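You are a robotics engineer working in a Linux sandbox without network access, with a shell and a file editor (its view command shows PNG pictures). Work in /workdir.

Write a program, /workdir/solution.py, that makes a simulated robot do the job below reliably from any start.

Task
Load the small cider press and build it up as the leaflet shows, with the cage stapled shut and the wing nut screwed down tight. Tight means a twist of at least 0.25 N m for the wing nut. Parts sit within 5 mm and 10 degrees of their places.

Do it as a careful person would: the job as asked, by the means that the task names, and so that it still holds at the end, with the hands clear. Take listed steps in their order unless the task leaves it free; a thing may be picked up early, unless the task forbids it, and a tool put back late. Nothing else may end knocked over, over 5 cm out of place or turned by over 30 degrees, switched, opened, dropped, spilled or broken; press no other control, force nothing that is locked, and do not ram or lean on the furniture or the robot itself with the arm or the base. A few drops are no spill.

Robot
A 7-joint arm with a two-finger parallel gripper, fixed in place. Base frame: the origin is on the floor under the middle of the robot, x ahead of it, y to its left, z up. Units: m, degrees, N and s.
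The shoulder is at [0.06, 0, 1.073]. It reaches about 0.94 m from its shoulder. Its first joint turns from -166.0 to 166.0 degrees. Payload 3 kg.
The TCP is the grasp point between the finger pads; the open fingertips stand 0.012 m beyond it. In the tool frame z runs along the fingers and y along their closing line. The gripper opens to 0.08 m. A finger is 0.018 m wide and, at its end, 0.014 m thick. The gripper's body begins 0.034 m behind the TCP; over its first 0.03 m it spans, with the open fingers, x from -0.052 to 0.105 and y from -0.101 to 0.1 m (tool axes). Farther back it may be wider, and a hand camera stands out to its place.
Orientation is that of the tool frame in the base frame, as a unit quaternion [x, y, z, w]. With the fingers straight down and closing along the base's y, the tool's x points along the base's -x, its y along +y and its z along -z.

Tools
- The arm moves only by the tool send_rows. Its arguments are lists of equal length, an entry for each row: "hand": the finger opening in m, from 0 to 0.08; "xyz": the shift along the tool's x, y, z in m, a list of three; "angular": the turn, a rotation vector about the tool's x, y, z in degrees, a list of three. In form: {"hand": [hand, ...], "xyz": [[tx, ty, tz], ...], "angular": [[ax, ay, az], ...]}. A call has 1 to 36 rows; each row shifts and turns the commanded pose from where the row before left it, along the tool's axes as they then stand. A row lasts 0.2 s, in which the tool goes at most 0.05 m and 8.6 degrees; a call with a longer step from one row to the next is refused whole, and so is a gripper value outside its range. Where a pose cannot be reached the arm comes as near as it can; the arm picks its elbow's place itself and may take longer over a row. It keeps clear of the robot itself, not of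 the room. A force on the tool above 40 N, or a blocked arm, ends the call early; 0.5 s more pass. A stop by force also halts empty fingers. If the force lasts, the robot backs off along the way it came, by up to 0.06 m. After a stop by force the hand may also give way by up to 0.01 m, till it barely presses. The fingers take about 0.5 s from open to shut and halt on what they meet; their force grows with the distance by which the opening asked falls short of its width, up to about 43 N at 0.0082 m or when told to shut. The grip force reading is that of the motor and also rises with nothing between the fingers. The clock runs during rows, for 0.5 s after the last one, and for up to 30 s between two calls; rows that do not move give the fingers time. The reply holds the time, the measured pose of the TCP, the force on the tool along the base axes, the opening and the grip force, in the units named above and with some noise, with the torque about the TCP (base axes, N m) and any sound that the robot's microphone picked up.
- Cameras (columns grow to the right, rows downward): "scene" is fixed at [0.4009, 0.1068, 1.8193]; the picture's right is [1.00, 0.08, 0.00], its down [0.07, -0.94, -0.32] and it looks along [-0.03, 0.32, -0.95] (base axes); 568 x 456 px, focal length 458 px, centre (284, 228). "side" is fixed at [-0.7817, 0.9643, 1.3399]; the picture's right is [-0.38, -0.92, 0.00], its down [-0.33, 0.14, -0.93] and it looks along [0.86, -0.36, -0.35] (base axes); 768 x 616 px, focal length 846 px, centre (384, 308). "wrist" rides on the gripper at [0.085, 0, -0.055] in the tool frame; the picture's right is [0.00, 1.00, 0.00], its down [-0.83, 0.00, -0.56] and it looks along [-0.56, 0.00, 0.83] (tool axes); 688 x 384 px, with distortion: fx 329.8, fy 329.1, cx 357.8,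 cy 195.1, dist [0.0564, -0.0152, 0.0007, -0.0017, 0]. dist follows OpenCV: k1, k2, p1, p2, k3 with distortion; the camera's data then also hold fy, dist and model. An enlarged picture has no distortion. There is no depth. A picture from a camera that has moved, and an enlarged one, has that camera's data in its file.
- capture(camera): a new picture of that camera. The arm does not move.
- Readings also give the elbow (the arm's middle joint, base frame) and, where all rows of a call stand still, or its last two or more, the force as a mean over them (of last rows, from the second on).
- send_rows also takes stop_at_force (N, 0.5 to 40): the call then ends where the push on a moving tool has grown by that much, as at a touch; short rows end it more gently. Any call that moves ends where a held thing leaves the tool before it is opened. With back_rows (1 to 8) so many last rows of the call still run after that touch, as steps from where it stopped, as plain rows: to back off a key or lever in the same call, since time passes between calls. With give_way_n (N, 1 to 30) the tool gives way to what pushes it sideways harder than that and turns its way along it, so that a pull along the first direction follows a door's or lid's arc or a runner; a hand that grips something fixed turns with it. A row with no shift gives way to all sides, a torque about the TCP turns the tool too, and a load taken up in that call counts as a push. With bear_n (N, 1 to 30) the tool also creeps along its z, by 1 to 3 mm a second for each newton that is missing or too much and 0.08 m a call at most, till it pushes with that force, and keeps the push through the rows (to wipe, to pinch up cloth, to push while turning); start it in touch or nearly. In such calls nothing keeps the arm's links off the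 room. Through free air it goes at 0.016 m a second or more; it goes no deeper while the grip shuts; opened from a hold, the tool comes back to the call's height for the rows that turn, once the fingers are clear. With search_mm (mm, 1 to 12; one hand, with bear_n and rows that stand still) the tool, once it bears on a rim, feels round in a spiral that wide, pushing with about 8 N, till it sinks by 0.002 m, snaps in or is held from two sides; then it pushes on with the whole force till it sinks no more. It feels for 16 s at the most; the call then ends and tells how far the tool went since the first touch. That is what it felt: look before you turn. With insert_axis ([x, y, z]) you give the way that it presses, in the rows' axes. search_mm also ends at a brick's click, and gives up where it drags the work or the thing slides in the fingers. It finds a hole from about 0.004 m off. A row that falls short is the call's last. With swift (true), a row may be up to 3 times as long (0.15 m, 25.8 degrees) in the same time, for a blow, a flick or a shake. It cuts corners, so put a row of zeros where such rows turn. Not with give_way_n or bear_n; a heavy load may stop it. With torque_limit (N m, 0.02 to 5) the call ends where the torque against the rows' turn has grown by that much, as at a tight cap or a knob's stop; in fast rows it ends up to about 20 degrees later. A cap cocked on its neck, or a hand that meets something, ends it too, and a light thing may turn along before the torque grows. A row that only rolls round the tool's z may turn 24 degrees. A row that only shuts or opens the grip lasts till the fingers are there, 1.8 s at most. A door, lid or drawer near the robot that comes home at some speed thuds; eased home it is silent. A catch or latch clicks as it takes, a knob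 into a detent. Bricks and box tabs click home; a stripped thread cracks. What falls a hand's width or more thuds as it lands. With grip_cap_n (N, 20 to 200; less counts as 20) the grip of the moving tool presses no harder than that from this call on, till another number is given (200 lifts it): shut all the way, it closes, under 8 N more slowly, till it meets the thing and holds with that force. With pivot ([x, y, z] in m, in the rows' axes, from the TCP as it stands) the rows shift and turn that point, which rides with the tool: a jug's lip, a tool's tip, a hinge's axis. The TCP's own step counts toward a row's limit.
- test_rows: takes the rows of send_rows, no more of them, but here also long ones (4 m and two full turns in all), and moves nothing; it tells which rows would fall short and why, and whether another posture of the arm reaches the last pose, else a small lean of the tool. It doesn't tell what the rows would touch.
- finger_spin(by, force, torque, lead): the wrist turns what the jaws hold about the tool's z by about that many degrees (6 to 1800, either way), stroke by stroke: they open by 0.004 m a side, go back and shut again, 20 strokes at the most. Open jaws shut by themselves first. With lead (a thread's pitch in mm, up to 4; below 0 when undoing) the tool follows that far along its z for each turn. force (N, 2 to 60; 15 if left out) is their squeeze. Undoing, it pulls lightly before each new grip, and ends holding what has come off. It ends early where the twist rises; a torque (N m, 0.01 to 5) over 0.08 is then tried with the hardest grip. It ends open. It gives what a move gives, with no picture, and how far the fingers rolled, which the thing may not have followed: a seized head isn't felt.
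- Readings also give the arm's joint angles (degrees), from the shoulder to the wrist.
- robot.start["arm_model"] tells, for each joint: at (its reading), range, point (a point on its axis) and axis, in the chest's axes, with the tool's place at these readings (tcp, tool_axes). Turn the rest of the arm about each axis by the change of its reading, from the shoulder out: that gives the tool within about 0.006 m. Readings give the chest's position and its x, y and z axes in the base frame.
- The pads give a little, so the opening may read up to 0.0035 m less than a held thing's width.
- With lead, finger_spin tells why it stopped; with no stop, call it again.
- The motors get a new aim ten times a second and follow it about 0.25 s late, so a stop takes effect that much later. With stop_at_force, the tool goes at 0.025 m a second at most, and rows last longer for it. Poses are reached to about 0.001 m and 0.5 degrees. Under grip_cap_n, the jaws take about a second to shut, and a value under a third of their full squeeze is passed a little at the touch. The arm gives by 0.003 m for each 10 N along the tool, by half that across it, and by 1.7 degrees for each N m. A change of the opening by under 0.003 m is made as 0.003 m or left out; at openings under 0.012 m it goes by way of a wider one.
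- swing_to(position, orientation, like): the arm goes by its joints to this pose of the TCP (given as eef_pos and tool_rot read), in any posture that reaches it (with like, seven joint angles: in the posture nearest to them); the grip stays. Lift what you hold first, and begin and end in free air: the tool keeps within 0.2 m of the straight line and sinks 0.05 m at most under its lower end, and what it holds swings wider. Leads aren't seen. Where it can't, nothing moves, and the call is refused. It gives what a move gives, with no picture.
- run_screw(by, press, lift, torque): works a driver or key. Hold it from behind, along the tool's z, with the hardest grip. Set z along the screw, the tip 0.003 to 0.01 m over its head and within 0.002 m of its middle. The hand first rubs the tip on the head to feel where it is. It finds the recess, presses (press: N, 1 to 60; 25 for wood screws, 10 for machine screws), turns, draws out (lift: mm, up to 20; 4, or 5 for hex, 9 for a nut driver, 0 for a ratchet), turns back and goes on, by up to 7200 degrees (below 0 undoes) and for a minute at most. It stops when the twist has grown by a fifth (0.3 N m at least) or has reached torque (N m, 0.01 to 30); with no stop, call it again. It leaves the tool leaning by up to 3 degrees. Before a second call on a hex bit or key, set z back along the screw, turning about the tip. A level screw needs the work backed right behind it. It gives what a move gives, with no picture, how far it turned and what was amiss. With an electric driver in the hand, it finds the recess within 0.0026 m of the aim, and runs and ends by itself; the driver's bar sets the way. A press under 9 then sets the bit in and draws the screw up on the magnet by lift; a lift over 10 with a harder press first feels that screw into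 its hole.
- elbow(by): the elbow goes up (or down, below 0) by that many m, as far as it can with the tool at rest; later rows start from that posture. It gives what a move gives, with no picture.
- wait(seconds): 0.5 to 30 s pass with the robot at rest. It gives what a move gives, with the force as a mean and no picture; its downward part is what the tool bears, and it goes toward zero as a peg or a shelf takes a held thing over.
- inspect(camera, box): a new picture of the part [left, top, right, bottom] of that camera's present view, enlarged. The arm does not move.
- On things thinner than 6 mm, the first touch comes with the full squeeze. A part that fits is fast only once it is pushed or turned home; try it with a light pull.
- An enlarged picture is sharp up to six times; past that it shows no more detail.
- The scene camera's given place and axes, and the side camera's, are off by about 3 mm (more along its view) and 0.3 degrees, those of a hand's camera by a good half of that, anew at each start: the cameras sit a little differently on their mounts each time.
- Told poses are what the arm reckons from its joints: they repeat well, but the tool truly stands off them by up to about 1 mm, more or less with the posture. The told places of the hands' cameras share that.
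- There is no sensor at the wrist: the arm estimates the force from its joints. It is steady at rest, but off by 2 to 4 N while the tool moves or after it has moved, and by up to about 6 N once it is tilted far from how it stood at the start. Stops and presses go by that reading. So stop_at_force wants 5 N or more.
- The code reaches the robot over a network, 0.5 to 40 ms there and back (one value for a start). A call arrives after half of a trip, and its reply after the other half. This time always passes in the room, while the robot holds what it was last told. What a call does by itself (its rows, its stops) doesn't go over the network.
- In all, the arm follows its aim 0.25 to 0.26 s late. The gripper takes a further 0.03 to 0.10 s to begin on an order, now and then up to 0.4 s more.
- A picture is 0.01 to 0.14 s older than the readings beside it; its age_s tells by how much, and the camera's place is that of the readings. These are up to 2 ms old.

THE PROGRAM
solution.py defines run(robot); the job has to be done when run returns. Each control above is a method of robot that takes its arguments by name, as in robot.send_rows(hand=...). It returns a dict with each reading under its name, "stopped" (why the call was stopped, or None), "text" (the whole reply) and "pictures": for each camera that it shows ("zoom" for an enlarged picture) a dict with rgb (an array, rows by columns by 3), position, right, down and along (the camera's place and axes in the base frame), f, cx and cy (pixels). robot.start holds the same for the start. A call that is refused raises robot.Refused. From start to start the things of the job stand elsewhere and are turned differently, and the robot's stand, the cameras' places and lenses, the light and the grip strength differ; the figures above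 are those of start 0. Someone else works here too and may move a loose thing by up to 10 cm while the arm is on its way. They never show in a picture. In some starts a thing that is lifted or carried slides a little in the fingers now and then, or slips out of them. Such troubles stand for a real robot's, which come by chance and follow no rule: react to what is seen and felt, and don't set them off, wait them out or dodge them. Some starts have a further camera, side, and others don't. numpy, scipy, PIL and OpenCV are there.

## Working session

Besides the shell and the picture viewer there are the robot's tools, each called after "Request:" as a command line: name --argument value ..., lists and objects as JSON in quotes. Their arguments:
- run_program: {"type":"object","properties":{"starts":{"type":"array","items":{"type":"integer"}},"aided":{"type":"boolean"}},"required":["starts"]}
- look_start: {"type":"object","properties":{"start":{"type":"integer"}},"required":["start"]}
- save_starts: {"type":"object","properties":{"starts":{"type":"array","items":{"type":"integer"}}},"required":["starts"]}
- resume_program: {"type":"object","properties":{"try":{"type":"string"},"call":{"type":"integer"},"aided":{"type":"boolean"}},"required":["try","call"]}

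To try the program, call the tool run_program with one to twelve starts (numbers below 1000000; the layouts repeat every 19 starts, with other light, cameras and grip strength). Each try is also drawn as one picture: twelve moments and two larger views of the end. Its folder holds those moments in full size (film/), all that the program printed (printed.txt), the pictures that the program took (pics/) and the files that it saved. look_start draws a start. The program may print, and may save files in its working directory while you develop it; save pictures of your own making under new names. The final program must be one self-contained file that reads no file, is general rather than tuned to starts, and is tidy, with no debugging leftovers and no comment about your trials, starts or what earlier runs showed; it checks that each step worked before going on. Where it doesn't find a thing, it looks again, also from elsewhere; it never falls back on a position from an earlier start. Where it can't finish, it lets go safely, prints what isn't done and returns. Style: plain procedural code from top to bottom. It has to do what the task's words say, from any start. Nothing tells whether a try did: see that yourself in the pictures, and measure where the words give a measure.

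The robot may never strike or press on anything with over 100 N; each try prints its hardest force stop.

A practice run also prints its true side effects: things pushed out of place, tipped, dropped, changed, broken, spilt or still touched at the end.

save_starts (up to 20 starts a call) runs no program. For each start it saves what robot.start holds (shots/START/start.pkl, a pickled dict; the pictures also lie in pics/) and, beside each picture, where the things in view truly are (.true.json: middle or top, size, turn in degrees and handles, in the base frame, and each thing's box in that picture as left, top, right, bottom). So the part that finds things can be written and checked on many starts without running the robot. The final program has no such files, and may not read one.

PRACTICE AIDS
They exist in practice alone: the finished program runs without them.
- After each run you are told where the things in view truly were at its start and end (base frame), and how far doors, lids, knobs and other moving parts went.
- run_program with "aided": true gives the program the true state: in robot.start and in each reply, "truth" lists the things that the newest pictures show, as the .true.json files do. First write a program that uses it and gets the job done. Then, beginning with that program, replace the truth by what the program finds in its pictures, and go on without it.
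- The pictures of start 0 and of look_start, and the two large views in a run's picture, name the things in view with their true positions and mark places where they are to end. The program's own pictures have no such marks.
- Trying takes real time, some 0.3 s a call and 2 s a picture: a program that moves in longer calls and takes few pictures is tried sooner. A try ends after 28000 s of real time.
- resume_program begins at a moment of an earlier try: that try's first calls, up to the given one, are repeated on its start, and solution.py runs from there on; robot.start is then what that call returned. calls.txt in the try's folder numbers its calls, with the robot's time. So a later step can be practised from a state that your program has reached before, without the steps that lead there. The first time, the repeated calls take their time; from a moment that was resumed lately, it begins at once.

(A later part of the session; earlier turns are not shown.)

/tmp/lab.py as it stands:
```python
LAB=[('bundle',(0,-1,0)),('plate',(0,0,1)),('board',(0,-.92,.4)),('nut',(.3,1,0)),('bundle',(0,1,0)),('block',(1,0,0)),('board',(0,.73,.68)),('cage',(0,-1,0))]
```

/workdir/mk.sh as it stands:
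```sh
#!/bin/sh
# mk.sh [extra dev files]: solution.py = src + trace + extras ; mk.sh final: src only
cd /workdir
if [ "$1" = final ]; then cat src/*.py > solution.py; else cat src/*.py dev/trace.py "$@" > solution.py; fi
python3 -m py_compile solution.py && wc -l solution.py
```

```bash
cd /workdir && cat src/h_handle.py src/i_run.py
```

```text
# ---------------------------------------------------------------- picking up and setting down

GRIP = dict(bundle=25)
RESTS_ON = dict(staple='cage', board='cage', block='board')
NUDGES = [(0, 0, 0), (0, 0, 0), (0, 1.5, 0), (0, -1.5, 0), (1.8, 0, 0), (-1.8, 0, 0)]
DOWN_WITHIN = dict(bundle=2, cage=1.5, staple=3.3, board=2, block=2.5, plate=3.3, nut=3.3)  # mm above its place, at the first try


def rise(w, height):
    """Go straight up, with care while the fingers are still beside something."""
    top = raised(w['aim'], height)
    return move(w, [raised(w['aim'], min(height, 0.025))], 0.006, stop_at_force=15) and (height <= 0.025 or move(w, [top], 0.02))


def holding(w):
    """Whether the fingers still hold their part. If they don't, it is taken as lost below them."""
    thing = w['held']
    if thing and (w['width'] < 0.4 * thing['grasp']['width'] or 'left the tool' in str(w['stopped'])):
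        pose = w['tool'] @ thing['in_hand']
        thing.update(pose=shift(*pose[:2, 3], BENCH) @ turn(z=yaw_of(pose)), lost=True)
        w.update(held=None, dropped=True)
        set_fingers(w, 0.03)
    return w['held'] is not None


def reach_for(w, pick):
    """Bring the open fingers round a part, looking twice on the way. Returns False if it has moved or something is in the way."""
    thing, planned = pick['thing'], tool_for(pick)
    if not travel(w, raised(planned, 0.07)):
        pick['grasp']['cost'] += 2
        return False
    set_fingers(w, pick['opening'])
    for height in (0.028, 0):
        if not find_near(w, wrist_view(w), thing):
            return False
        distance, angle = apart(planned, tool_for(pick))
        if distance > 0.007 or angle > 7:
            return False
        if not move(w, [raised(tool_for(pick), max(height, 0.022)), raised(tool_for(pick), height)], 0.005, stop_at_force=12):
            pick['grasp']['cost'] += 2
            return False
    settle(w)
    return True


def roll_block(block):
    """Take a block to lie a quarter turn further round: its 18 and 20 mm sides look alike, but the fingers tell them apart."""
    x, y, z = down_of(block)
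    rest = resting('block', (0, np.sign(y), 0) if abs(y) > 0.5 else UPRIGHT if abs(x) > 0.5 else (1, 0, 0))
    angle = yaw_of(block['pose'] @ inverse(rest)) + 90 if abs(y) > 0.5 else yaw_of(block['pose'] @ turn(z=90)) - 90
    block['pose'] = shift(*middle_of(block)[:2], BENCH) @ turn(z=angle) @ rest


def pick_up(w, pick):
    """Grip a part and lift it. Returns False, with empty fingers, if that fails."""
    thing, grasp = pick['thing'], pick['grasp']
    if reach_for(w, pick):
        set_fingers(w, 0, grip_cap_n=GRIP.get(thing['kind'], 200))
        if thing['kind'] == 'block' and w['dropped'] and (w['width'] > 0.0184) != (grasp['width'] > 0.019) and w['width'] > 0.015:
            roll_block(thing)
        elif abs(w['width'] - grasp['width']) < 0.005:
            thing.update(in_hand=inverse(w['tool']) @ gripped(thing, grasp, pick['skew']), grasp=grasp, placed=False)
            thing['in_hand'][1, 3] = inverse(grasp['pose'])[1, 3]
            w['held'] = thing
            way = [shift(*pick['aside'] * share) @ raised(w['aim'], 0.003) for share in (0, 1)]
            move(w, way + [raised(way[-1], 0.03)], 0.006)
            if holding(w):
                see_hold(w, wrist_view(w))
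            return holding(w)
        else:
            grasp['cost'] += 1
        set_fingers(w, pick['opening'])
    rise(w, max(0.005, tool_for(pick)[2, 3] + 0.07 - w['aim'][2, 3]))
    return False


def adapted(w, kind, goal):
    """A part's goal in the press, made to suit the parts that it rests on as they were seen."""
    poses = [inverse(goal) @ thing['pose'] for thing in w['things'] if thing['kind'] == RESTS_ON.get(kind) and thing.get('placed')]
    if kind in ('staple', 'block'):
        x, y = (EYE_X, EYE_Y) if kind == 'staple' else (PLACES['block'][0], 25)
        ends = [min(apply(pose, np.array([[-x, y, 0], [x, y, 0]]) * MM), key=lambda p: abs(p[0])) for pose in poses]
        low, high = sorted(ends, key=lambda p: p[1])
        middle, (across, along, _) = (low + high) / 2, high - low
        return goal @ shift(middle[0], middle[1] * (kind == 'staple')) @ turn(z=-np.degrees(np.arctan2(across, along)))
    if kind == 'board':
        cage = min(poses, key=lambda pose: abs(yaw_of(pose)))
        return goal @ shift(0.7 * cage[0, 3], 0.5 * cage[1, 3] + 0.5 * MM)
    return set_down_pose(w, kind, goal)


def lower(w, goal_now, way, at_press):
    """Carry the held part along a way in, to the pose that goal_now gives, till it bears.

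    Where it bears too soon, it is lifted, looked at and tried again a little
    to one side. Returns whether it got all the way down.
    """
    thing = w['held']

    def tool_at(offset, nudge=(0, 0, 0)):
        goal = goal_now()
        return shift(*turn(z=yaw_of(goal))[:3, :3] @ np.add(offset, nudge) * MM) @ goal @ inverse(thing['in_hand'])

    for attempt, nudge in enumerate(NUDGES):
        for _ in range(3):
            if not (travel(w, tool_at(way[0])) and holding(w)):
                return False
            view = wrist_view(w)
            if not see_hold(w, view):
                return False
            if at_press:
                see_press(w, view, RESTS_ON.get(thing['kind']))
            distance, angle = apart(w['aim'], tool_at(way[0]))
            if distance < 0.006 and angle < 6:
                break
        top = tool_at(way[0])
        if clearance([(HAND, tool_at((0, 0, 0)))], obstacles_of(w)) < 0.001:
            return False
        if move(w, [tool_at(offset, nudge) for offset in way], 0.004, stop_at_force=10):
            settle(w)
            move(w, [tool_at((*way[-1][:2], -3), nudge)], 0.0025, stop_at_force=8)
        if not holding(w):
            return False
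        above = (w['tool'] - tool_at((0, 0, 0)))[2, 3]
        print(thing['kind'], 'down', round(above / MM, 1))
        if above < (DOWN_WITHIN[thing['kind']] + 0.3 * attempt + 3 * (not at_press)) * MM:
            if at_press and thing['kind'] == 'cage':
                move(w, [tool_at((0, 0, max(above, 0) / MM + 0.4))], 0.001, stop_at_force=8)
            return True
        move(w, [raised(w['aim'], 0.004), top], 0.005, stop_at_force=15)
    return False


def let_go(w, rolls=False):
    """Open the fingers and take the hand up, first drawing it back if the part is to roll over or lies above the fingers."""
    thing = w['held']
    thing['pose'], w['held'] = w['tool'] @ thing['in_hand'], None
    set_fingers(w, w['width'] + WIDE if rolls else release_opening(w['width']))
    if rolls:
        move(w, [w['aim'] @ shift(z=-0.06)], 0.004, stop_at_force=12)
    elif thing['grasp']['pinch']:
        ways = [w['aim'] @ shift(z=-back) for back in (0, 0.01, 0.02, 0.03, 0.045)]
        clear = [tool for tool in ways if column_room(gripper(tool, w['opening'] + 0.002), [body(thing)], 0.001, 0.001) >= 0.001]
        move(w, (clear + ways[-1:])[:1], 0.005, stop_at_force=12)
    rise(w, 0.07)


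def put_on_bench(w, spot):
    """Set the held part down at a pose outside the press. Returns whether the hand is empty."""
    thing = w['held']
    if lower(w, lambda: spot, WAYS_IN['staple'] if thing['kind'] == 'staple' else [(0, 0, 22), (0, 0, 6)], False):
        rolls = thing['grasp']['pinch'] and comes_to_rest(thing['kind'], -spot[2:3, :3])[0] @ -spot[2, :3] < 0.99
        let_go(w, rolls)
        thing.update(pose=spot, lost=rolls)
        if not rolls:
            find_near(w, wrist_view(w), thing)
    return not holding(w)


def present_grasp(w):
    return dict(w['held']['grasp'], pose=inverse(w['held']['in_hand']))


def put_in_press(w):
    """Put the held part into a free place and see that it sits there. Returns whether the hand is empty."""
    thing, kind, grasp = w['held'], w['held']['kind'], w['held']['grasp']
    distance, angle = apart(grasp['pose'], inverse(thing['in_hand']))
    held_by = grasp if distance < 0.003 and angle < 4.5 else present_grasp(w)
    goal = best_goal(w, thing, held_by, free_places(w, kind), state_of(w['chain'], w['aim'], w['joints']))[1]
    if goal is None:
        return False
    place = inverse(w['press']['pose']) @ goal
    if not lower(w, lambda: adapted(w, kind, w['press']['pose'] @ place), WAYS_IN[kind], True):
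        grasp['cost'] += 1
        return not holding(w)
    let_go(w)
    thing.update(pose=adapted(w, kind, w['press']['pose'] @ place), placed=kind != 'nut')
    if kind == 'nut':
        return True
    view = wrist_view(w)
    see_press(w, view)
    thing['lost'] = not shows(w, view, thing, 0.18)
    thing['placed'] = not thing['lost'] and sits_at(thing, w['press']['pose'] @ place)
    error = inverse(w['press']['pose'] @ place) @ thing['pose']
    print(kind, thing['placed'], (error[:3, 3] / MM).round(1), round(yaw_of(error), 1))
    return True


# ---------------------------------------------------------------- the wing nut

PITCH, NUT_SEAT = 1.75 * MM, (FLOOR + 135) * MM
TWIST = 0.6  # as the arm reads it; well over what is asked, since the reading is rough
LEAD = 30  # the fingers take the hub this far round towards the wings, which they push once the hub slips


def see_nut(w, nut):
    """Open the fingers wide of the wings and place the nut on the spindle. Returns how far it stands above the plate."""
    set_fingers(w, 0.068)
    view = wrist_view(w)
    see_press(w, view)
    shape, others = SHAPES['nut'], others_in_view(w, nut)
    black = (likeness(view, 'nut') - 0.3) * ~silhouette(view, view['hand'])
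    poses = [shift(*w['press']['pose'][:2, 3], nut['pose'][2, 3]) @ turn(z=yaw_of(nut['pose']) + angle) for angle in range(-90, 90, 3)]
    pose = max(poses, key=lambda pose: black[silhouette(view, [(shape, pose)])].sum())
    nut['pose'] = fit(view, shape, pose, others, (0.3, 0.3, 2, 0.01, 0.01, 2), SPREADS[1:])
    nut['lost'] = edge_support(view, *body(nut), others) < 0.4
    return nut['pose'][2, 3] - BENCH - NUT_SEAT


def grip_nut(w, nut):
    """Roll the open hand back round the nut, to where a stroke begins, and close it. Returns whether it holds the hub."""
    back = (w['joints'][6] + yaw_of(w['aim']) - yaw_of(nut['pose']) + LEAD - FIRST_ROLL + 45) % 180 + FIRST_ROLL - 45 - w['joints'][6]
    tool = tool_pose(apply(nut['pose'], [0, 0, 0.016]), yaw_of(w['aim']))
    send(w, [tool @ turn(z=angle) for angle in np.linspace(0, back, int(abs(back) / 22) + 2)])
    settle(w)
    set_fingers(w, 0)
    return abs(w['width'] - 0.026) < 0.005


def tighten(w, idle):
    """Turn on in small steps, reading the twist at rest. Returns whether the nut is tight."""
    for _ in range(10):
        send(w, [w['aim'] @ turn(z=2.5)] * 3)
        if w['moment'][2] - idle > TWIST:
            return True
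    return False


def screw_down(w, nut):
    """Run the nut, which has been set on the spindle, down in half turns and tighten it."""
    point, idle, tight = apply(nut['pose'], [0, 0, 0.016]), [0.0], False
    tool = tool_pose(point, bearing(w['chain'], point)[0] + 225)
    require(travel(w, raised(tool, 0.05)), 'the wing nut cannot be reached')
    set_fingers(w, 0.068)
    move(w, [tool], 0.008, stop_at_force=12)
    for _ in range(26):
        gap = see_nut(w, nut)
        if tight or nut['lost']:
            break
        if not grip_nut(w, nut):
            continue
        in_hand, near = inverse(w['tool']) @ nut['pose'], gap < 0.0014
        start = raised(w['aim'], -0.001 if gap > 0.0095 else 0)  # a light push, for the thread to take
        angles = np.arange(0, LAST_ROLL - w['joints'][6], 5 if near else 15)[1:]
        if send(w, [start @ turn(z=angle) @ shift(z=PITCH * angle / 360) for angle in angles], torque_limit=0.45):
            idle.append(w['moment'][2])
        elif gap < 0.003:
            tight = tighten(w, np.median(idle))
        nut['pose'] = w['tool'] @ in_hand
    nut['placed'] = tight and gap < 0.002 and not nut['lost']
    rise(w, 0.07)
    require(nut['placed'] or nut['lost'], 'the wing nut is not tight')


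# ---------------------------------------------------------------- the job

def shift_part(w, pick, spot=None):
    """Pick a part up and put it into the press, or at a spot on the bench if one is given or the press won't take it."""
    thing, origin = pick['thing'], pick['thing']['pose']
    if not pick_up(w, pick) or (spot is None and put_in_press(w)):
        return
    thing['moves'] = thing.get('moves', 0) + 1
    if spot is not None and put_on_bench(w, spot):
        return
    spot = spot_on_bench(w, thing, present_grasp(w)) if on_bench(w, thing) or thing['kind'] != 'staple' else None
    require(put_on_bench(w, origin if spot is None else spot), f"a {thing['kind']} cannot be set down")


def move_aside(w, thing, most=np.inf):
    """Move a part to where it is better taken from, if there is a pick that costs no more than most. Returns whether there is."""
    for _ in range(4):
        pick = best_pick(w, thing, 1.5)
        if not pick or pick['cost'] > most:
            break
        spot = spot_on_bench(w, thing, pick['grasp'])
        if spot is not None:
            shift_part(w, pick, spot)
            return True
        pick['grasp']['cost'] += 2
    return False


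def next_step(w, kind):
    """Do one thing towards putting a part of this kind into the press."""
    for thing in loose(w, ORDER[3:]) if kind in ORDER[:2] else []:
        near = np.linalg.norm((middle_of(thing) - w['press']['pose'][:3, 3])[:2]) < 0.33
        if near and not best_pick(built_up_to(w, thing['kind']), thing, 8) and move_aside(w, thing):
            return
    things, places = loose(w, [kind]), free_places(w, kind)
    if kind == 'nut' and np.linalg.norm(middle_of(things[0]) - apply(places[0], SHAPES['nut']['middle'])) < 0.012:
        screw_down(w, things[0])
        return
    pick = plan_direct(w, things, places, TIPS if kind == 'staple' else TIPS[:1])
    if pick and kind != 'staple' and pick['cost'] > 3 and not pick['thing'].get('moves'):
        needless = pick['cost'] - best_placings(w, pick['thing'], places)[0][0]
        if needless > 2.5 and move_aside(w, pick['thing'], needless - 2):
            return
    if pick:
        shift_part(w, pick)
    else:
        things.sort(key=lambda thing: thing.get('moves', 0))
        if not any(move_aside(w, thing) for thing in things if kind != 'staple' or fallen(thing)):
            w['doubts'] += 1
            require(w['doubts'] < 4, f'no {kind} can be reached')
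            for thing in things:
                thing['lost'] = True


def build(w):
    for kind in ORDER:
        for _ in range(14):
            if missing_kinds(w) or any(thing.get('lost') for thing in w['things']):
                look_round(w)
            if not free_places(w, kind):
                break
            next_step(w, kind)
        require(not free_places(w, kind), f'a {kind} is not in its place')


def new_world(robot):
    start = robot.start
    w = dict(robot=robot, chain=arm_chain(start), lens=start['pictures'], things=[], grasps={}, held=None, opening=0.08, doubts=0, dropped=False,
             mount_error=dict(scene=np.eye(4), wrist=np.eye(4)))
    read_arm(w, start)
    w.update(aim=w['tool'], mount=inverse(w['tool']) @ camera_pose(start['pictures']['wrist']))
    return w


def stand_clear(w):
    """Set down what the hand may still hold, and take the hand up."""
    if holding(w):
        spot = spot_on_bench(w, w['held'], present_grasp(w))
        if spot is None or not put_on_bench(w, spot):
            move(w, [raised(w['aim'], BENCH - w['aim'][2, 3])], 0.005, stop_at_force=8)
            set_fingers(w, release_opening(w['width']))
    elif w['opening'] == 0:
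        set_fingers(w, release_opening(w['width']))
    rise(w, max(0.01, BENCH + 0.3 - w['aim'][2, 3]))


def run(robot):
    w = new_world(robot)
    try:
        survey(w)
        build(w)
        print('The press is built up and the wing nut is tight.')
    except (RuntimeError, robot.Refused) as trouble:
        left = [kind for kind in ORDER if sum(thing['kind'] == kind and bool(thing.get('placed')) for thing in w['things']) < COUNTS[kind]]
        print(f"Not done: {trouble}. Still to be fitted: {', '.join(left)}.")
    stand_clear(w)
```

```bash
cd /workdir && cat src/g_look.py; cat dev/trace.py; cat lg.sh
```

```text
# ---------------------------------------------------------------- looking

LOOSE = ('plate', 'bundle', 'bundle', 'holder', 'board', 'board', 'cage', 'cage', 'block', 'block', 'nut', 'staple', 'staple')


def require(done, what):
    if not done:
        raise RuntimeError(what)


def scene_aim(w):
    lens = w['lens']['scene']
    return lens['position'] + lens['along'] * (BENCH - lens['position'][2]) / lens['along'][2]


def park(w):
    """Take the arm out of the scene camera's view of the bench."""
    middle = bearing(w['chain'], scene_aim(w))[0]
    azimuth = middle - 100 * (1 if middle > 0 else -1)
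    return travel(w, tool_pose(apply(shift(*w['chain']['points'][0]) @ turn(z=azimuth), [0.42, 0, 0.08]), azimuth + 180))


def look_at(w, point, distance, choices):
    """Aim the wrist camera at a point, by the first of some (yaw from the robot's line, lean) that it can reach."""
    for yaw, lean in choices:
        tool = tool_pose([0, 0, 0], bearing(w['chain'], point)[0] + yaw, lean)
        tool[:3, 3] = point - apply(tool @ w['mount'], [0, 0, distance])
        if posture(w['chain'], tool) is not None and clearance(gripper(tool, 0.08), obstacles_of(w)) > 0.017 and travel(w, tool):
            return True
    return False


def staples_in(holder):
    return [holder @ shift(0, y * MM, 26 * MM) for y in (-28, 28)]


def measure_press(w):
    """Look at the press from three sides, to place it exactly and to learn how the wrist camera sits."""
    shape, press, views = SHAPES['press'], w['press']['pose'], []
    for yaw in (90, 180, 270):
        if look_at(w, apply(press, [0, 0, 0.08]), 0.33, [(yaw, 15), (yaw, 0), (yaw + 0.3 * (180 - yaw), 0)]):
            views.append(wrist_view(w, apply(press, shape['corners'])))
    require(len(views) > 1, 'the press cannot be looked at')
    press = match_edges(views[1], shape, [press], shifts_within(0.018, MM))[0]
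    w['mount_error']['wrist'], press = calibrate(views, press)
    require(min(edge_support(view, shape, press) for view in views) > 0.5, 'the press is not where it was seen')
    correction = shift(*(press - w['press']['pose'])[:3, 3])
    told = camera_pose(w['lens']['scene'])
    w['mount_error']['scene'] = inverse(told) @ correction @ told
    for thing in w['things']:
        thing['pose'] = correction @ thing['pose']
    w['press']['pose'] = press


def bench_view(w):
    park(w)
    return scene_view(w, scene_aim(w) + level(circle(0.62), 0))


def survey(w):
    """Find the press, the leaflet and the parts."""
    for _ in range(3):
        view = bench_view(w)
        press = find_press(view, w['chain'], scene_aim(w), 0.5)
        if press is not None:
            break
    require(press is not None, 'the press is not to be seen')
    w['press'] = dict(kind='press', pose=press)
    w['things'] = [w['press'], dict(kind='leaflet', pose=find_leaflet(view, press)[1])]
    find_missing(w, view, press[:3, 3], 0.62, 0.3, False)
    w['bench'] = cv2.convexHull(np.float32(np.vstack([apply(pose, shape['corners']) for shape, pose in obstacles_of(w)])[:, :2]))
    measure_press(w)


def others_in_view(w, thing):
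    """All that may hide a thing, with what the hand holds."""
    return obstacles_of(w, [thing]) + (carried(w, w['tool'])[3:] if thing is not w['held'] else [])


def refit(w, view, thing, reach=0.008):
    """Place a thing anew if the picture shows it near its last place. Returns how well it does, or 0."""
    shape, others = SHAPES[thing['kind']], others_in_view(w, thing)
    centre = shift(*middle_of(thing))
    turned = [centre @ turn(z=angle) @ inverse(centre) @ thing['pose'] for angle in (-6, -3, 0, 3, 6)]
    poses = [thing['pose'], *match_edges(view, shape, turned, shifts_within(reach, max(MM, reach / 14)), others, 2)]
    poses = [fit(view, shape, pose, others) for pose in poses]
    mark, pose = max(((edge_support(view, shape, pose, others), pose) for pose in poses), key=lambda f: f[0])
    if mark < 0.45:
        return 0
    thing['pose'] = pose
    return mark


def shows(w, view, thing, least):
    """Whether a picture shows a thing, in shape and colour, close to where it is thought to be. It is placed anew if so."""
    return bool(refit(w, view, thing)) and evidence(view, thing['kind'], thing['pose'], others_in_view(w, thing)) > least


def find_near(w, view, thing):
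    """Place a loose thing by a wrist picture, also if it has been moved. One that isn't in it is marked as lost."""
    last, others = thing['pose'], others_in_view(w, thing)
    mark = refit(w, view, thing, 0.008 if in_press(w, thing) else 0.025)
    if mark < 0.7 and on_bench(w, thing):
        found, pose = search(view, thing['kind'], apply(last, SHAPES[thing['kind']]['middle']), 0.14, others, [down_of(thing)])
        if found > max(0.5, 1.1 * evidence(view, thing['kind'], thing['pose'], others)):
            thing['pose'], mark = pose, found
    if thing['kind'] == 'plate':
        thing['pose'] = thing['pose'] @ turn(z=-yaw_of(inverse(last) @ thing['pose']) * (abs(last[2, 2]) > 0.9))
    thing['lost'] = not mark or evidence(view, thing['kind'], thing['pose'], others) < 0.2
    if thing['lost'] and thing['kind'] == 'staple' and not (fallen(thing) or in_press(w, thing)):
        for other in loose(w, ['holder', 'staple']):
            other['lost'] = True
    return not thing['lost']


def missing_kinds(w):
    kinds = list(LOOSE)
    for thing in w['things']:
        if thing['kind'] in kinds:
            kinds.remove(thing['kind'])
    return kinds


def find_missing(w, view, centre, reach, least=0.5, fallen_too=True):
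    """Add the missing things that a picture shows: on the bench about a centre, in the staples' holder, or in the press."""
    w['things'] += find_parts(view, [kind for kind in missing_kinds(w) if kind != 'staple'], centre, reach, obstacles_of(w), least, fallen_too)
    seats = [('staple', pose) for holder in loose(w, ['holder']) for pose in staples_in(holder['pose'])]
    if view['camera'] == 'wrist':
        seats += [(kind, place) for kind in [k for k in ORDER if free_places(w, k)][:1] for place in free_places(w, kind)]
    for kind, seat in seats:
        thing = dict(kind=kind, pose=seat)
        taken = any(np.linalg.norm(middle_of(other) - middle_of(thing)) < 0.012 for other in loose(w, [kind]))
        if kind in missing_kinds(w) and not taken and shows(w, view, thing, 0.35):
            w['things'].append(dict(thing, placed=kind != 'nut' and in_press(w, thing) and sits_at(thing, seat)))
    if fallen_too and 'holder' not in missing_kinds(w):
        w['things'] += find_parts(view, [kind for kind in missing_kinds(w) if kind == 'staple'], centre, reach, obstacles_of(w), least, True)


def look_over(w, point, yaw, least=0.5):
    """Look for the missing things about a point with the wrist camera."""
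    if missing_kinds(w) and look_at(w, point, 0.3, product((yaw, yaw + 40, yaw - 40), (15, 0, -15))):
        find_missing(w, wrist_view(w), point, 0.2, least)


def look_round(w):
    """Look for what is lost or missing: where it was, then with the scene camera, then all over the bench."""
    lost = [thing for thing in w['things'] if thing.get('lost')]
    rise(w, max(0.01, BENCH + 0.16 - w['aim'][2, 3]))
    w['things'] = [thing for thing in w['things'] if not any(thing is other for other in lost)]
    for yaw, thing in product((180, 270, 90), lost[:2]):
        look_over(w, middle_of(thing), yaw)
    for yaw, least in ((180, 0.5), (90, 0.3)):
        if missing_kinds(w):
            find_missing(w, bench_view(w), w['press']['pose'][:3, 3], 0.62, least)
        for x, y in product((0, 0.3, -0.3), (0, -0.2, 0.2)):
            look_over(w, apply(w['press']['pose'], [x, y, 0]), yaw, least + 0.1 * (least < 0.5))
    require(not missing_kinds(w), f"not found: {', '.join(missing_kinds(w))}")


def see_hold(w, view):
    """Find how the held part sits in the fingers. Returns whether the picture shows it there.

    Its distance from the camera is the least sure, so that is left as it was unless it has clearly changed.
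    """
    held, tool = w['held'], view['tool']
    shape, last = SHAPES[held['kind']], tool @ held['in_hand']
    poses = [last]
    for _ in range(2):
        poses = [fit_motion(view, [(shape, pose)], tool, (5, 0.7, 5, 1.5, 8, 2)) @ pose for pose in poses]
        mark, best = max(((edge_support(view, shape, pose), pose) for pose in poses), key=lambda f: f[0] - apart(f[1], last)[1] / 150)
        if mark > 0.7:
            break
        slides = shifts_within(0.012, 1.5 * MM)[:, [0, 2, 1]] @ tool[:3, :3].T
        poses = [best, *match_edges(view, shape, [tool @ turn(y=angle) @ held['in_hand'] for angle in range(-24, 25, 4)], slides, count=4),
                 *match_edges(view, shape, [last], slides)]
    steady = fit_motion(view, [(shape, last)], tool @ turn(y=-50), (5, 0.7, 0.03, 1.5, 8, 2)) @ last
    if apart(steady @ inverse(held['in_hand']), tool)[0] < 0.0018 and edge_support(view, shape, steady) > mark - 0.15:
        best = steady
    if mark > 0.4:
        held['in_hand'] = inverse(tool) @ best
    return mark > 0.4


def see_press(w, view, kind=None):
    """Move the press, with all that is in it, to where this picture shows it: the arm's own error differs with its posture.

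    Then the parts of a kind in it, if one is given, are placed one by one.
    """
    group = [thing for thing in w['things'] if thing is w['press'] or thing.get('placed')]
    motion = fit_motion(view, [body(thing) for thing in group], w['press']['pose'], (0.5, 0.5, 0.01, 0.01, 0.01, 0.01),
                        carried(w, w['tool'])[3:], (1.5, 1, 0.7, 0.5))
    for thing in group:
        thing['pose'] = motion @ thing['pose']
    for thing in group:
        if thing['kind'] == kind:
            thing['pose'] = fit(view, *body(thing), others_in_view(w, thing), (0.5, 0.5, 0.01, 0.01, 0.01, 0.5), (1.5, 1, 0.7, 0.5))


def sits_at(thing, place):
    middle = apply(place, SHAPES[thing['kind']]['middle'])
    turned = abs(wrap(yaw_of(thing['pose']) - yaw_of(place))) * (thing['kind'] != 'plate')
    most, angle = dict(bundle=(0.0055, 6), cage=(0.003, 2)).get(thing['kind'], (0.0036, 6))  # a bundle has yet to be pushed home
    return np.linalg.norm(middle_of(thing) - middle) < most and turned < angle


# ---- development trace (not part of the final program)
import pickle as _pk, time as _tm, os as _os, traceback as _tb
_log = open('log.txt', 'w', buffering=1); _T0 = _tm.time(); _S = dict(n=0, v=0, w=None, depth=0)
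np.set_printoptions(precision=2, suppress=True, linewidth=200)
def _L(*a): print(f"[{_S['n']} {_tm.time() - _T0:.0f}s]", *a, file=_log)
_print = print
def print(*a, **k):
    if 'file' in k: return _print(*a, **k)
    _L('PRINT', *a)
    if a[0] not in ORDER: _print(*a, **k)
def _d(a, b):
    e = inverse(a) @ b; return f"{np.round(e[:3, 3] / MM, 1)} {np.round(rotation_of(e), 1)}"
class _Rob:
    def __init__(s, r): s.r = r; s.start = r.start; s.Refused = r.Refused
    def __getattr__(s, name):
        def f(**k):
            _S['n'] += 1; out = getattr(s.r, name)(**k)
            if out.get('truth'): _S['truth'] = out['truth']
            if name not in ('inspect', 'capture'):
                t = out['text']; extra = [l for l in t.split('\n') if l.split(':')[0] not in ('time_s', 'eef_pos', 'tool_rot', 'force', 'moment', 'grip_width', 'gripper_force', 'joint angles', 'elbow', 'chest position', 'chest axes', 'mean force', "joints allow a turn about the tool's z of")]
                extra = [l.split('; the commanded')[0][:150] for l in extra if not l.startswith(('stops so far', 'hardest press'))]
                if extra: _L('  !', name, {a: b for a, b in k.items() if a not in ('hand', 'xyz', 'angular')}, extra)
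                _S['t'] = out.get('time_s')
            return out
        return f
def _state(w): return {k: v for k, v in w.items() if k not in ('robot', 'grasps')}
def _wrap(name, before=None, after=None):
    g = globals()
    if name not in g: return
    f = g[name]
    def h(*a, **k):
        c = before(*a, **k) if before else None
        r = f(*a, **k)
        if after: after(r, c, *a, **k)
        return r
    g[name] = h
def _keep(r, c, w, *a, **k):
    _S['v'] += 1; r['id'] = _S['v']
    d = {k: v for k, v in r.items() if k not in ('log', 'hand', 'rgb')}; d['width'] = w['width']
    d['things'] = [dict(t) for t in w['things']]; d['held'] = [i for i, t in enumerate(w['things']) if t is w['held']]
    d['png'] = cv2.imencode('.png', r['rgb'])[1]; _pk.dump(d, open(f"v{_S['v']:03d}.pkl", 'wb'))
_wrap('wrist_view', None, _keep); _wrap('scene_view', None, _keep)
_wrap('refit', lambda w, v, t, *a, **k: t['pose'], lambda r, c, w, v, t, *a, **k: _L('refit', 'v%d' % v['id'], t['kind'], round(r, 2), _d(c, t['pose'])))
_wrap('see_hold', lambda w, v: w['held']['in_hand'], lambda r, c, w, v: _L('hold', 'v%d' % v['id'], r, _d(np.eye(4), w['held']['in_hand'] @ inverse(c)), round(edge_support(v, SHAPES[w['held']['kind']], v['tool'] @ w['held']['in_hand']), 2), 'w', w['width']))
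_wrap('see_press', lambda w, v, k=None: [(t, t['pose']) for t in w['things'] if t is w['press'] or (t['kind'] == k and t.get('placed'))], lambda r, c, w, v, k=None: _L('press', 'v%d' % v['id'], [_d(p, t['pose']) for t, p in c]))
_wrap('travel', None, lambda r, c, w, *a, **k: r or _pk.dump((_state(w), a), open(f"fail{_S['n']:03d}.pkl", 'wb')) or _L('travel failed', w['joints'], _d(a[0], w['tool'])))
def _snap(w, tag): _pk.dump(_state(w), open(f"w{_S['n']:03d}.pkl", 'wb')); _L('==', tag, 't', _S.get('t'))
_wrap('pick_up', lambda w, p: _snap(w, f"pick {p['thing']['kind']} {middle_of(p['thing']).round(3).tolist()} at {(p['grasp']['pose'][:3, 3] / MM).round()} lean {p['grasp']['lean']} skew {p['skew']} cost {p['cost']:.1f} aside {p['aside'] / MM}"))
_wrap('send', None, lambda r, c, w, poses, opening=None, **k: _L('  . %d rows' % len(poses), 'err', ((w['tool'] - poses[-1])[:3, 3] / MM).round(1), round(apart(w['tool'], poses[-1])[1], 1), 'z %.1f' % ((w['tool'][2, 3] - BENCH) / MM), 'F', w['force'], 'M', w['moment'], 'w', w['width'], 'q', w['joints'].round().astype(int)))
_wrap('set_elbow', lambda w: (_S['n'], w['joints']), lambda r, c, w: _S['n'] > c[0] and _L('  . elbow', c[1].round().astype(int), w['joints'].round().astype(int), _d(w['aim'], w['tool'])))
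_wrap('screw_down', lambda w, *a: _snap(w, 'screw'))
_wrap('see_nut', None, lambda r, c, w, nut: _L('nut gap', round(r / MM, 1), round(yaw_of(nut['pose']))))
_wrap('tighten', None, lambda r, c, w, idle: _L('tighten', r, idle))
_wrap('look_round', lambda w: _snap(w, 'look round %s' % [t['kind'] for t in w['things'] if t.get('lost')]))
_wrap('find_missing', lambda w, *a: len(w['things']), lambda r, c, w, v, *a: c > 2 and _L('found', 'v%d' % v['id'], [(t['kind'], middle_of(t).round(3).tolist(), round(yaw_of(t['pose'])), t.get('placed')) for t in w['things'][c:]]))
_wrap('put_on_bench', lambda w, spot: _L('== bench', spot[:2, 3]))
_wrap('measure_press', None, lambda r, c, w: _L('survey', [t['kind'][:2] for t in w['things']], 'mount', _d(np.eye(4), w['mount_error']['wrist'])))
_run = run
def run(robot):
    try: _run(_Rob(robot))
    except Exception: _L(_tb.format_exc()); raise
    _L('end', _S.get('t'))
#!/bin/sh
# lg.sh RUNDIR... : short log
for d in "$@"; do echo "# $d"; grep -v "  \. \| press v\|refit v[0-9]* [a-z]* 0\.[789]\|hold v[0-9]* True.* 0\.[789][0-9]* w\|the force on the tool changed by\|! elbow" /workdir/runs/$d/log.txt | sed 's/ aside \[0. 0. 0.\]//; s/ skew (0, 0)//; s/PRINT //; s/^\[\([0-9]*\) [0-9]*s\]/\1/; s/ t [0-9.]*$//' | cut -c1-${W:-150}; done
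```

```bash
cd /workdir && cat src/c_arm.py
```

```text
# ---------------------------------------------------------------- the arm

REACH = 0.7145  # from the shoulder to the wrist joint, with the elbow still a little bent
# The forearm as balls: how far back from the wrist joint, how far along that joint's axis, and the radius.
FOREARM = np.array([[0, 0, 66], [0, 75, 60], [70, 80, 50], [135, 65, 50], [190, 15, 64], [270, 0, 62]]) * MM


def read_arm(w, reply):
    """Take the readings of a reply into the world's state."""
    tool = shift(*reply['eef_pos'])
    tool[:3, :3] = Rotation.from_quat(reply['tool_rot']).as_matrix()
    w.update(tool=tool, joints=np.array(reply['joint angles'], float), width=reply['grip_width'],
             force=np.array(reply.get('mean force', reply['force']), float), moment=np.array(reply['moment'], float),
             stopped=reply['stopped'], said=reply['text'])


def arm_chain(start):
    """Joint axes and tool pose in the base frame, at the readings of the start."""
    model = start['arm_model']
    chest = shift(*start['chest position'])
    chest[:3, :3] = np.array(start['chest axes']).T
    tool = shift(*model['tcp'])
    tool[:3, :3] = Rotation.from_matrix(np.array(model['tool_axes']).T).as_matrix()
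    return dict(at=np.array(model['at']), limits=np.array(model['range']), points=apply(chest, model['point']),
                axes=unit(np.array(model['axis']) @ chest[:3, :3].T), tool=chest @ tool)


def forward(chain, joints):
    """Tool pose, and the point and axis of each joint, at these joint angles."""
    rotation, offset = np.eye(3), np.zeros(3)
    points, axes = np.empty((7, 3)), np.empty((7, 3))
    for i, angle in enumerate(np.radians(joints - chain['at'])):
        points[i], axes[i] = rotation @ chain['points'][i] + offset, rotation @ chain['axes'][i]
        rotation = rotation @ cv2.Rodrigues(chain['axes'][i] * angle)[0]
        offset = points[i] - rotation @ chain['points'][i]
    moved = shift(*offset)
    moved[:3, :3] = rotation
    return moved @ chain['tool'], points, axes


def solve_joints(chain, pose, joints, swivel=0.8):
    """Joint angles near the given ones that reach a pose with some room to spare, or None."""
    if wrist_distance(chain, pose) > REACH + 0.002:
        return None
    low, high = chain['limits'].T + np.array([[6], [-6]])
    low[3] = 33
    joints, ease = np.clip(joints, low, high), np.array([1, 1, swivel, 1, 1, 1, 1])
    for _ in range(40):
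        now, points, axes = forward(chain, joints)
        twist = cv2.Rodrigues(pose[:3, :3] @ now[:3, :3].T)[0].ravel()
        error = np.r_[pose[:3, 3] - now[:3, 3], 0.3 * twist]
        if np.linalg.norm(error) < 0.0005:
            return joints
        jacobian = np.vstack([np.cross(axes, now[:3, 3] - points).T, 0.3 * axes.T]) * ease
        step = jacobian.T @ np.linalg.solve(jacobian @ jacobian.T + 2e-5 * np.eye(6), error) * ease
        joints = np.clip(joints + np.degrees(step) / max(1, np.abs(step).max() / 0.35), low, high)
    return None


def wrist_distance(chain, pose):
    """The least distance from the shoulder to the wrist joint with the tool at a pose."""
    behind = inverse(pose)[:3] @ np.r_[chain['points'][0], 1] - [0, 0, -0.207]
    return np.hypot(np.hypot(behind[0], behind[1]) - 0.088, behind[2])


def bearing(chain, point):
    """Direction and level distance of a point from the shoulder."""
    x, y = (point - chain['points'][0])[:2]
    return np.degrees(np.arctan2(y, x)), np.hypot(x, y)


def elbow_aside(chain, joints):
    """How far the elbow stands from the upright plane through the shoulder and the wrist."""
    points = forward(chain, joints)[1]
    return abs((points[3] - points[0]) @ turn(z=bearing(chain, points[4])[0])[:3, 1])


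def twist_and_lean(pose):
    """Split a tool's orientation into a yaw and a lean from straight down."""
    axis = np.cross([0, 0, -1], pose[:3, 2])
    lean = unit(axis) * np.degrees(np.arccos(np.clip(-pose[2, 2], -1, 1)))
    yaw = yaw_of(turn(*-lean) @ pose)
    return yaw, turn(z=-yaw)[:3, :3] @ lean


def tool_pose(point, yaw, lean=0.0):
    """The tool at a point, its x towards yaw; a lean above 0 lifts the camera's side."""
    return shift(*point) @ turn(z=yaw) @ turn(x=180) @ turn(y=lean)


def posture(chain, pose):
    """The usual posture for a pose, elbow up, or None where it is out of reach."""
    azimuth = bearing(chain, apply(pose, [0, 0, -0.207]))[0]
    roll = wrap(225 + azimuth - twist_and_lean(pose)[0]) - 45
    for seed in [roll] + ([roll - 360 * np.sign(roll + 45)] if abs(roll + 45) > 150 else []):
        joints = solve_joints(chain, pose, np.array([azimuth, 35, 0, 90, 0, 55, seed]), swivel=0.2)
        if joints is not None and elbow_aside(chain, joints) < 0.08:
            return joints
    return None


def arm_clearance(chain, joints, obstacles, most):
    """The least gap between the forearm and wrist, taken as balls, and the obstacles or the bench."""
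    _, points, axes = forward(chain, joints)
    balls = np.vstack([points[4] + FOREARM[:, :2] @ [-axes[4], axes[5]], points[6] - np.outer([0.09, 0.145], axes[6])])
    radii = np.r_[FOREARM[:, 2], 0.052, 0.054]
    for shape, pose in obstacles:
        local = apply(inverse(pose), balls)
        for ball, radius in zip(local, radii):
            if np.linalg.norm(ball - shape['middle']) < shape['radius'] + radius + most:
                nearest = np.linalg.norm(ball - shape['probes'], axis=1).min()
                if shape['radius'] > 0.2:
                    nearest = min(nearest, gap_to_points(shape, ball[None], 0.1))
                most = min(most, nearest - radius)
    return min(most, (balls[:, 2] - radii).min() - BENCH)


def send(w, poses, opening=None, **options):
    """Send one row for each pose. Returns False if the call was stopped."""
    if opening is not None:
        w['opening'] = float(np.clip(opening, 0, 0.08))
    for first in range(0, len(poses), 36):
        rows = poses[first:first + 36]
        steps = [inverse(a) @ b for a, b in zip([w['aim']] + rows, rows)]
        read_arm(w, w['robot'].send_rows(hand=[w['opening']] * len(steps), xyz=[s[:3, 3].tolist() for s in steps],
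                                         angular=[rotation_of(s).tolist() for s in steps], **options))
        distance, angle = apart(rows[-1], w['tool'])
        if w['stopped'] or distance > 0.012 or angle > 4:
            w['aim'] = w['tool']
            return False
        w['aim'] = rows[-1]
        if 'leant on' in w['said']:
            w['stopped'] = 'the arm touched something'
            return False
    return True


def move(w, poses, step=0.04, opening=None, **options):
    """Go through the poses in rows of at most this length (one, or one for each pose). Returns False if stopped on the way."""
    poses = [w['aim']] + list(poses)
    distances, angles = np.transpose(list(map(apart, poses, poses[1:])))
    lengths = np.maximum(distances / step, angles / np.minimum(8, 1 + 250 * step))
    rows, done = [], 0
    for i in range(1, len(poses)):
        bends = i == len(poses) - 1 or unit(poses[i][:3, 3] - poses[i - 1][:3, 3]) @ unit(poses[i + 1][:3, 3] - poses[i][:3, 3]) < 0.95
        if bends:
            marks = np.r_[0, np.cumsum(lengths[done:i])] + 1e-9 * np.arange(i - done + 1)
            count = max(1, int(np.ceil(marks[-1] - 1e-6)))
            for place in np.interp(np.arange(1, count + 1) * marks[-1] / count, marks, np.arange(done, i + 1)):
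                k = min(int(place), i - 1)
                rows.append(between(poses[k], poses[k + 1], place - k))
            done = i
    return send(w, rows, opening, **options)


def settle(w):
    """In free air, take up what is left between the pose aimed at and the one reached."""
    goal = w['aim']
    for _ in range(2):
        distance, angle = apart(goal, w['tool'])
        if distance < 0.0006 and angle < 0.45:
            break
        w['aim'] = between(goal, w['tool'], 0.8)
        if not send(w, [goal, goal], stop_at_force=8):
            break


def set_fingers(w, opening, **options):
    send(w, [w['aim']], opening, **options)


def obstacles_of(w, without=()):
    return [body(t) for t in w['things'] if t is not w['held'] and not any(t is other for other in without)]


def carried(w, tool):
    """The gripper and what it holds, with the tool at a pose."""
    bodies = gripper(tool, max(w['width'], w['opening']))
    if w['held']:
        bodies.append((SHAPES[w['held']['kind']], tool @ w['held']['in_hand']))
    return bodies


# ---------------------------------------------------------------- finding a way

PER_DEGREE = 0.004  # a state is the tool's point, yaw and lean, the angles counted as this many m a degree


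def state_of(chain, pose, joints):
    """The state of a pose. Its yaw is not wrapped, so that it tells how the last joint stands."""
    yaw, lean = twist_and_lean(pose)
    near = 180 + bearing(chain, pose[:3, 3])[0] - joints[6]
    return np.r_[pose[:3, 3], np.r_[near + wrap(yaw - near), lean[:2]] * PER_DEGREE]


def pose_of(state):
    return shift(*state[:3]) @ turn(z=state[3] / PER_DEGREE) @ turn(*state[4:] / PER_DEGREE) @ turn(x=180)


def room_at(w, pose, obstacles):
    bodies = carried(w, pose)
    return min(clearance(bodies, obstacles), lowest(bodies), bearing(w['chain'], pose[:3, 3])[1] - 0.3)


def joints_at(w, state, obstacles, joints=None):
    """Joint angles that reach a state with the arm clear, or None."""
    chain, azimuth = w['chain'], bearing(w['chain'], state[:3])[0]
    if joints is None:
        joints = np.array([azimuth, 35, 0, 90, 0, 55, 180 + azimuth - state[3] / PER_DEGREE])
    joints = solve_joints(chain, pose_of(state), joints, swivel=0.4)
    return joints if joints is not None and arm_clearance(chain, joints, obstacles, 0.005) >= 0.004 else None


def leg_between(w, a, b, obstacles, needed):
    """The (pose, room) pairs along a straight line between two (state, joints), or else the state at which it is blocked."""
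    (start, joints), (end, last_joints) = a, b
    length, done, states, rooms = np.linalg.norm(end - start), 0.0, [], [0.008]
    while done < length:
        done = min(length, done + max(0.008, 1.6 * rooms[-1]))
        states.append(start + (end - start) * done / length)
        rooms.append(room_at(w, pose_of(states[-1]), obstacles))
        if rooms[-1] < needed(states[-1]):
            return None, states[-1]
    for state in states:
        joints = joints_at(w, state, obstacles, joints)
        if joints is None:
            return None, state
    if abs(joints[6] - last_joints[6]) > 90:
        return None, (start + end) / 2
    return list(zip(map(pose_of, states), rooms[1:])), None


def passing(points, point):
    """For each two points, how near the line between them comes to a third."""
    lines, offsets = points - points[:, None], (point - points)[:, None]
    shares = np.clip((lines * offsets).sum(2) / ((lines ** 2).sum(2) + 1e-12), 0, 1)
    return np.linalg.norm(offsets - shares[..., None] * lines, axis=2)


def states_round_press(w, start, end):
    """States for carrying a part low: on rings round the press, and just outside it before the end."""
    press = w['press']['pose']
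    middle = apply(pose_of(end) @ w['held']['in_hand'], SHAPES[w['held']['kind']]['middle'])
    first, last = bearing_from(press, start), bearing_from(press, middle)
    states = [end + np.r_[distance * turn(z=last)[:2, 0], 0.004, 0, 0, 0] for distance in (0.05, 0.1, 0.15)]
    for sweep in {wrap(last - first), (last - first) % 360, -((first - last) % 360)}:
        shares = np.linspace(0, 1, int(abs(sweep) / 45) + 2) if abs(sweep) < 250 else []
        for share, radius, z in product(shares, (0.14, 0.21), end[2] + np.array([0.005, 0.06])):
            states.append(np.r_[press[:2, 3] + radius * turn(z=first + share * sweep)[:2, 0], z, (start + share * (end - start))[3:]])
    return states


def via_states(w, nodes, attempt, keep_low):
    """States that a way may pass: at first in rows above the straight line, then scattered about those known to be free."""
    chain, start, end = w['chain'], nodes[0][0], nodes[1][0]
    low, high = sorted((start[2], end[2]))
    if attempt == 0:
        heights = np.unique(np.r_[np.arange(high, low - 0.001, -0.035), np.arange(high, high + (0.11 if keep_low else 0.2), 0.035)])
        shares = np.linspace(0, 1, int(np.clip(np.linalg.norm(end - start) / 0.13, 2, 7)) + 1)
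        states = [(start + share * (end - start)) * [1, 1, 0, 1, 1, 1] + [0, 0, z, 0, 0, 0] for share in shares for z in heights]
        states = np.array(states + (states_round_press(w, start, end) if keep_low else []))
        pulls = np.zeros(len(states))
    else:
        chance = np.random.default_rng(attempt)
        states = np.array([nodes[i][0] for i in chance.integers(len(nodes), size=50)])
        states += chance.normal([0, 0, 0.015, 0, 0, 0], [0.025, 0.025, 0.025, 0.06, 0.01, 0.03], states.shape)
        pulls = chance.uniform(0, 0.06, len(states))
    for state, pull in zip(states, pulls):
        azimuth, radius = bearing(chain, state[:3])
        wanted = max(radius - pull, min(0.42, bearing(chain, start[:3])[1], bearing(chain, end[:3])[1]))
        state[:2] += (wanted - radius) * turn(z=azimuth)[:2, 0]
    return states


def find_way(w, goal, goal_joints, keep_low=False):
    """A short and low way to the goal, as (pose, room) pairs, or None.

    The best way through a net of states is tried leg by leg, and those near a
    block are shunned. Above its ends a way may be as narrow as it is there.
    """
    chain, obstacles = w['chain'], obstacles_of(w)
    nodes = [(state_of(chain, pose, joints), joints) for pose, joints in ((w['aim'], w['joints']), (goal, goal_joints))]
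    columns = [[room_at(w, raised(pose, height), obstacles) for height in np.arange(0, 0.1, 0.015)] for pose in (w['aim'], goal)]
    ends = [(state, min(rooms[0], max(min(rooms), 0.003)) - 0.0015) for (state, _), rooms in zip(nodes, columns)]
    legs = {}

    def needed(state):
        return min(0.016, *(room + 0.25 * np.linalg.norm(np.delete(state - end, 2)) for end, room in ends))

    for attempt in range(2 if keep_low else 7):
        for state in via_states(w, nodes, attempt, keep_low):
            joints = joints_at(w, state, obstacles) if room_at(w, pose_of(state), obstacles) >= needed(state) else None
            if joints is not None:
                nodes.append((state, joints))
        states = np.array([state for state, _ in nodes])
        lengths, heights = np.linalg.norm(states - states[:, None], axis=2), (states[:, 2] + states[:, 2:3]) / 2 - states[:, 2].min()
        plain = 0.02 + lengths * (1 + (15 if keep_low else 4) * heights * bool(w['held']) + (1 + attempt) * lengths)
        if keep_low:
            radii = np.linalg.norm(states[:, :2] - w['press']['pose'][:2, 3], axis=1).clip(0, 0.1)
            plain += 10 * (passing(states[:, :2], w['press']['pose'][:2, 3]) < 0.8 * np.minimum(radii, radii[:, None]))
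        costs = plain + 0.1 * sum(passing(states, block) < 0.025 for _, block in legs.values() if block is not None)
        for _ in range(80):
            for pair, (_, block) in legs.items():
                costs[pair] = plain[pair] if block is None else np.inf
            before, route = dijkstra(costs, indices=0, return_predecessors=True)[1], [1]
            if before[1] < 0:
                break
            while route[0]:
                route.insert(0, before[route[0]])
            for pair in zip(route, route[1:]):
                if pair not in legs:
                    legs[pair] = leg_between(w, nodes[pair[0]], nodes[pair[1]], obstacles, needed)
                if legs[pair][1] is not None:
                    costs += 0.1 * (passing(states, legs[pair][1]) < 0.025)
                    break
            else:
                return [step for pair in zip(route, route[1:]) for step in legs[pair][0]]
    return None


def set_elbow(w):
    """Bring the elbow, which drifts as the tool moves, back to its usual place. Small swings keep the tool where it is."""
    chain, aim, first = w['chain'], w['aim'], w['joints']
    usual = posture(chain, aim)
    if usual is None or np.linalg.norm(forward(chain, usual)[1] - forward(chain, first)[1], axis=1)[3:5] @ [0.25, 1] < 0.012:
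        return
    for share in np.linspace(0, 1, int(np.abs(usual - first).max() / 12) + 2)[1:]:
        like = solve_joints(chain, aim, first + share * (usual - first))
        if like is None or np.abs(like - w['joints']).max() > 25 or w['stopped']:
            return
        try:
            read_arm(w, w['robot'].swing_to(position=aim[:3, 3].tolist(), like=like.tolist(),
                                            orientation=Rotation.from_matrix(aim[:3, :3]).as_quat().tolist()))
        except w['robot'].Refused:
            return
        w['aim'] = w['tool'] if w['stopped'] else aim


def safe_stretch(w, way):
    """How many steps of a way the arm can take before its drifting elbow has to be brought back."""
    chain, joints, obstacles = w['chain'], w['joints'], obstacles_of(w)
    for count, (pose, _) in enumerate(way):
        joints = solve_joints(chain, pose, joints, swivel=0.95)
        if count and (joints is None or elbow_aside(chain, joints) > 0.12):
            return count
        if joints is None:
            return 1
        room = arm_clearance(chain, joints, obstacles, 0.015)
        usual = posture(chain, pose) if room < 0.015 else None
        if usual is not None and arm_clearance(chain, usual, obstacles, 0.02) > room + 0.004:
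            return max(1, count)
    return len(way)


def travel(w, goal):
    """Go to a pose round everything, slowly where there is little room. Returns False if it doesn't get there."""
    goal_joints = posture(w['chain'], goal)
    for _ in range(0 if goal_joints is None else 3):
        way, arrived = (w['held'] and find_way(w, goal, goal_joints, True)) or find_way(w, goal, goal_joints), True
        if way is None:
            return False
        while way and arrived:
            count = safe_stretch(w, way)
            poses, rooms = zip(*way[:count])
            way, arrived = way[count:], move(w, poses, np.clip(2.2 * np.array(rooms), 0.008, 0.028 if w['held'] else 0.045))
            if not w['stopped']:
                set_elbow(w)
            if w['stopped']:
                return False
        if arrived:
            return True
    return False
```

```bash
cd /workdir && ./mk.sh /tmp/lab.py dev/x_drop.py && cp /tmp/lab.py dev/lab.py
```

```text
2079 solution.py
```

Request:
run_program --starts '[32]' --aided true

```text
start 32: the program ran to its end; ended at 461 s after 295 calls; force stops 0; side effects: none; picture: runs/037_start32/film.png
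truly, at the start (base frame, m): pulp bundle middle [0.187, 0.453, 0.771], turned -153.0 degrees; cage half middle [0.475, 0.581, 0.786], turned 167.0 degrees; cage staple middle [0.209, 0.668, 0.767], turned -28.0 degrees; half-moon board middle [0.265, 0.564, 0.758], turned 82.0 degrees; press block middle [0.039, 0.604, 0.75], turned -94.0 degrees; pulp bundle middle [0.237, 0.384, 0.771], turned 43.0 degrees; cage half middle [0.591, 0.437, 0.786], turned -156.0 degrees; cage staple middle [0.235, 0.718, 0.767], turned -28.0 degrees; half-moon board middle [0.394, 0.282, 0.758], turned 105.0 degrees; press block middle [0.613, 0.206, 0.75], turned -65.0 degrees; pressure plate middle [0.625, 0.034, 0.75], turned 119.0 degrees; wing nut middle [0.444, 0.131, 0.755], turned 124.0 degrees
truly, at the end (base frame, m): pulp bundle middle [0.517, 0.248, 0.764], turned 152.0 degrees; cage half middle [0.475, 0.581, 0.786], turned 167.0 degrees; cage staple middle [0.209, 0.668, 0.767], turned -28.0 degrees; half-moon board middle [0.066, 0.589, 0.758], turned 162.0 degrees; press block middle [0.168, 0.432, 0.75], turned -133.0 degrees; pulp bundle middle [0.594, 0.21, 0.763], turned -151.0 degrees; cage half middle [0.58, 0.478, 0.786], turned -149.0 degrees; cage staple middle [0.235, 0.718, 0.767], turned -28.0 degrees; half-moon board middle [0.471, 0.187, 0.758], turned 30.0 degrees; press block middle [0.632, 0.173, 0.75], turned -71.0 degrees; pressure plate middle [0.625, 0.034, 0.75], turned 119.0 degrees; wing nut middle [0.666, 0.11, 0.755], turned 177.0 degrees; leaflet middle [0.662, 0.669, 0.873], turned -45.0 degrees
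lab bundle (0, -1, 0) steps 2 fallen False
lab board (0, -0.92, 0.4) steps 0 fallen False
lab nut (0.3, 1, 0) steps 1 fallen False
lab bundle (0, 1, 0) steps 2 fallen False
lab block (1, 0, 0) steps 0 fallen False
lab board (0, 0.73, 0.68) steps 0 fallen False
The press is built up and the wing nut is tight.
```

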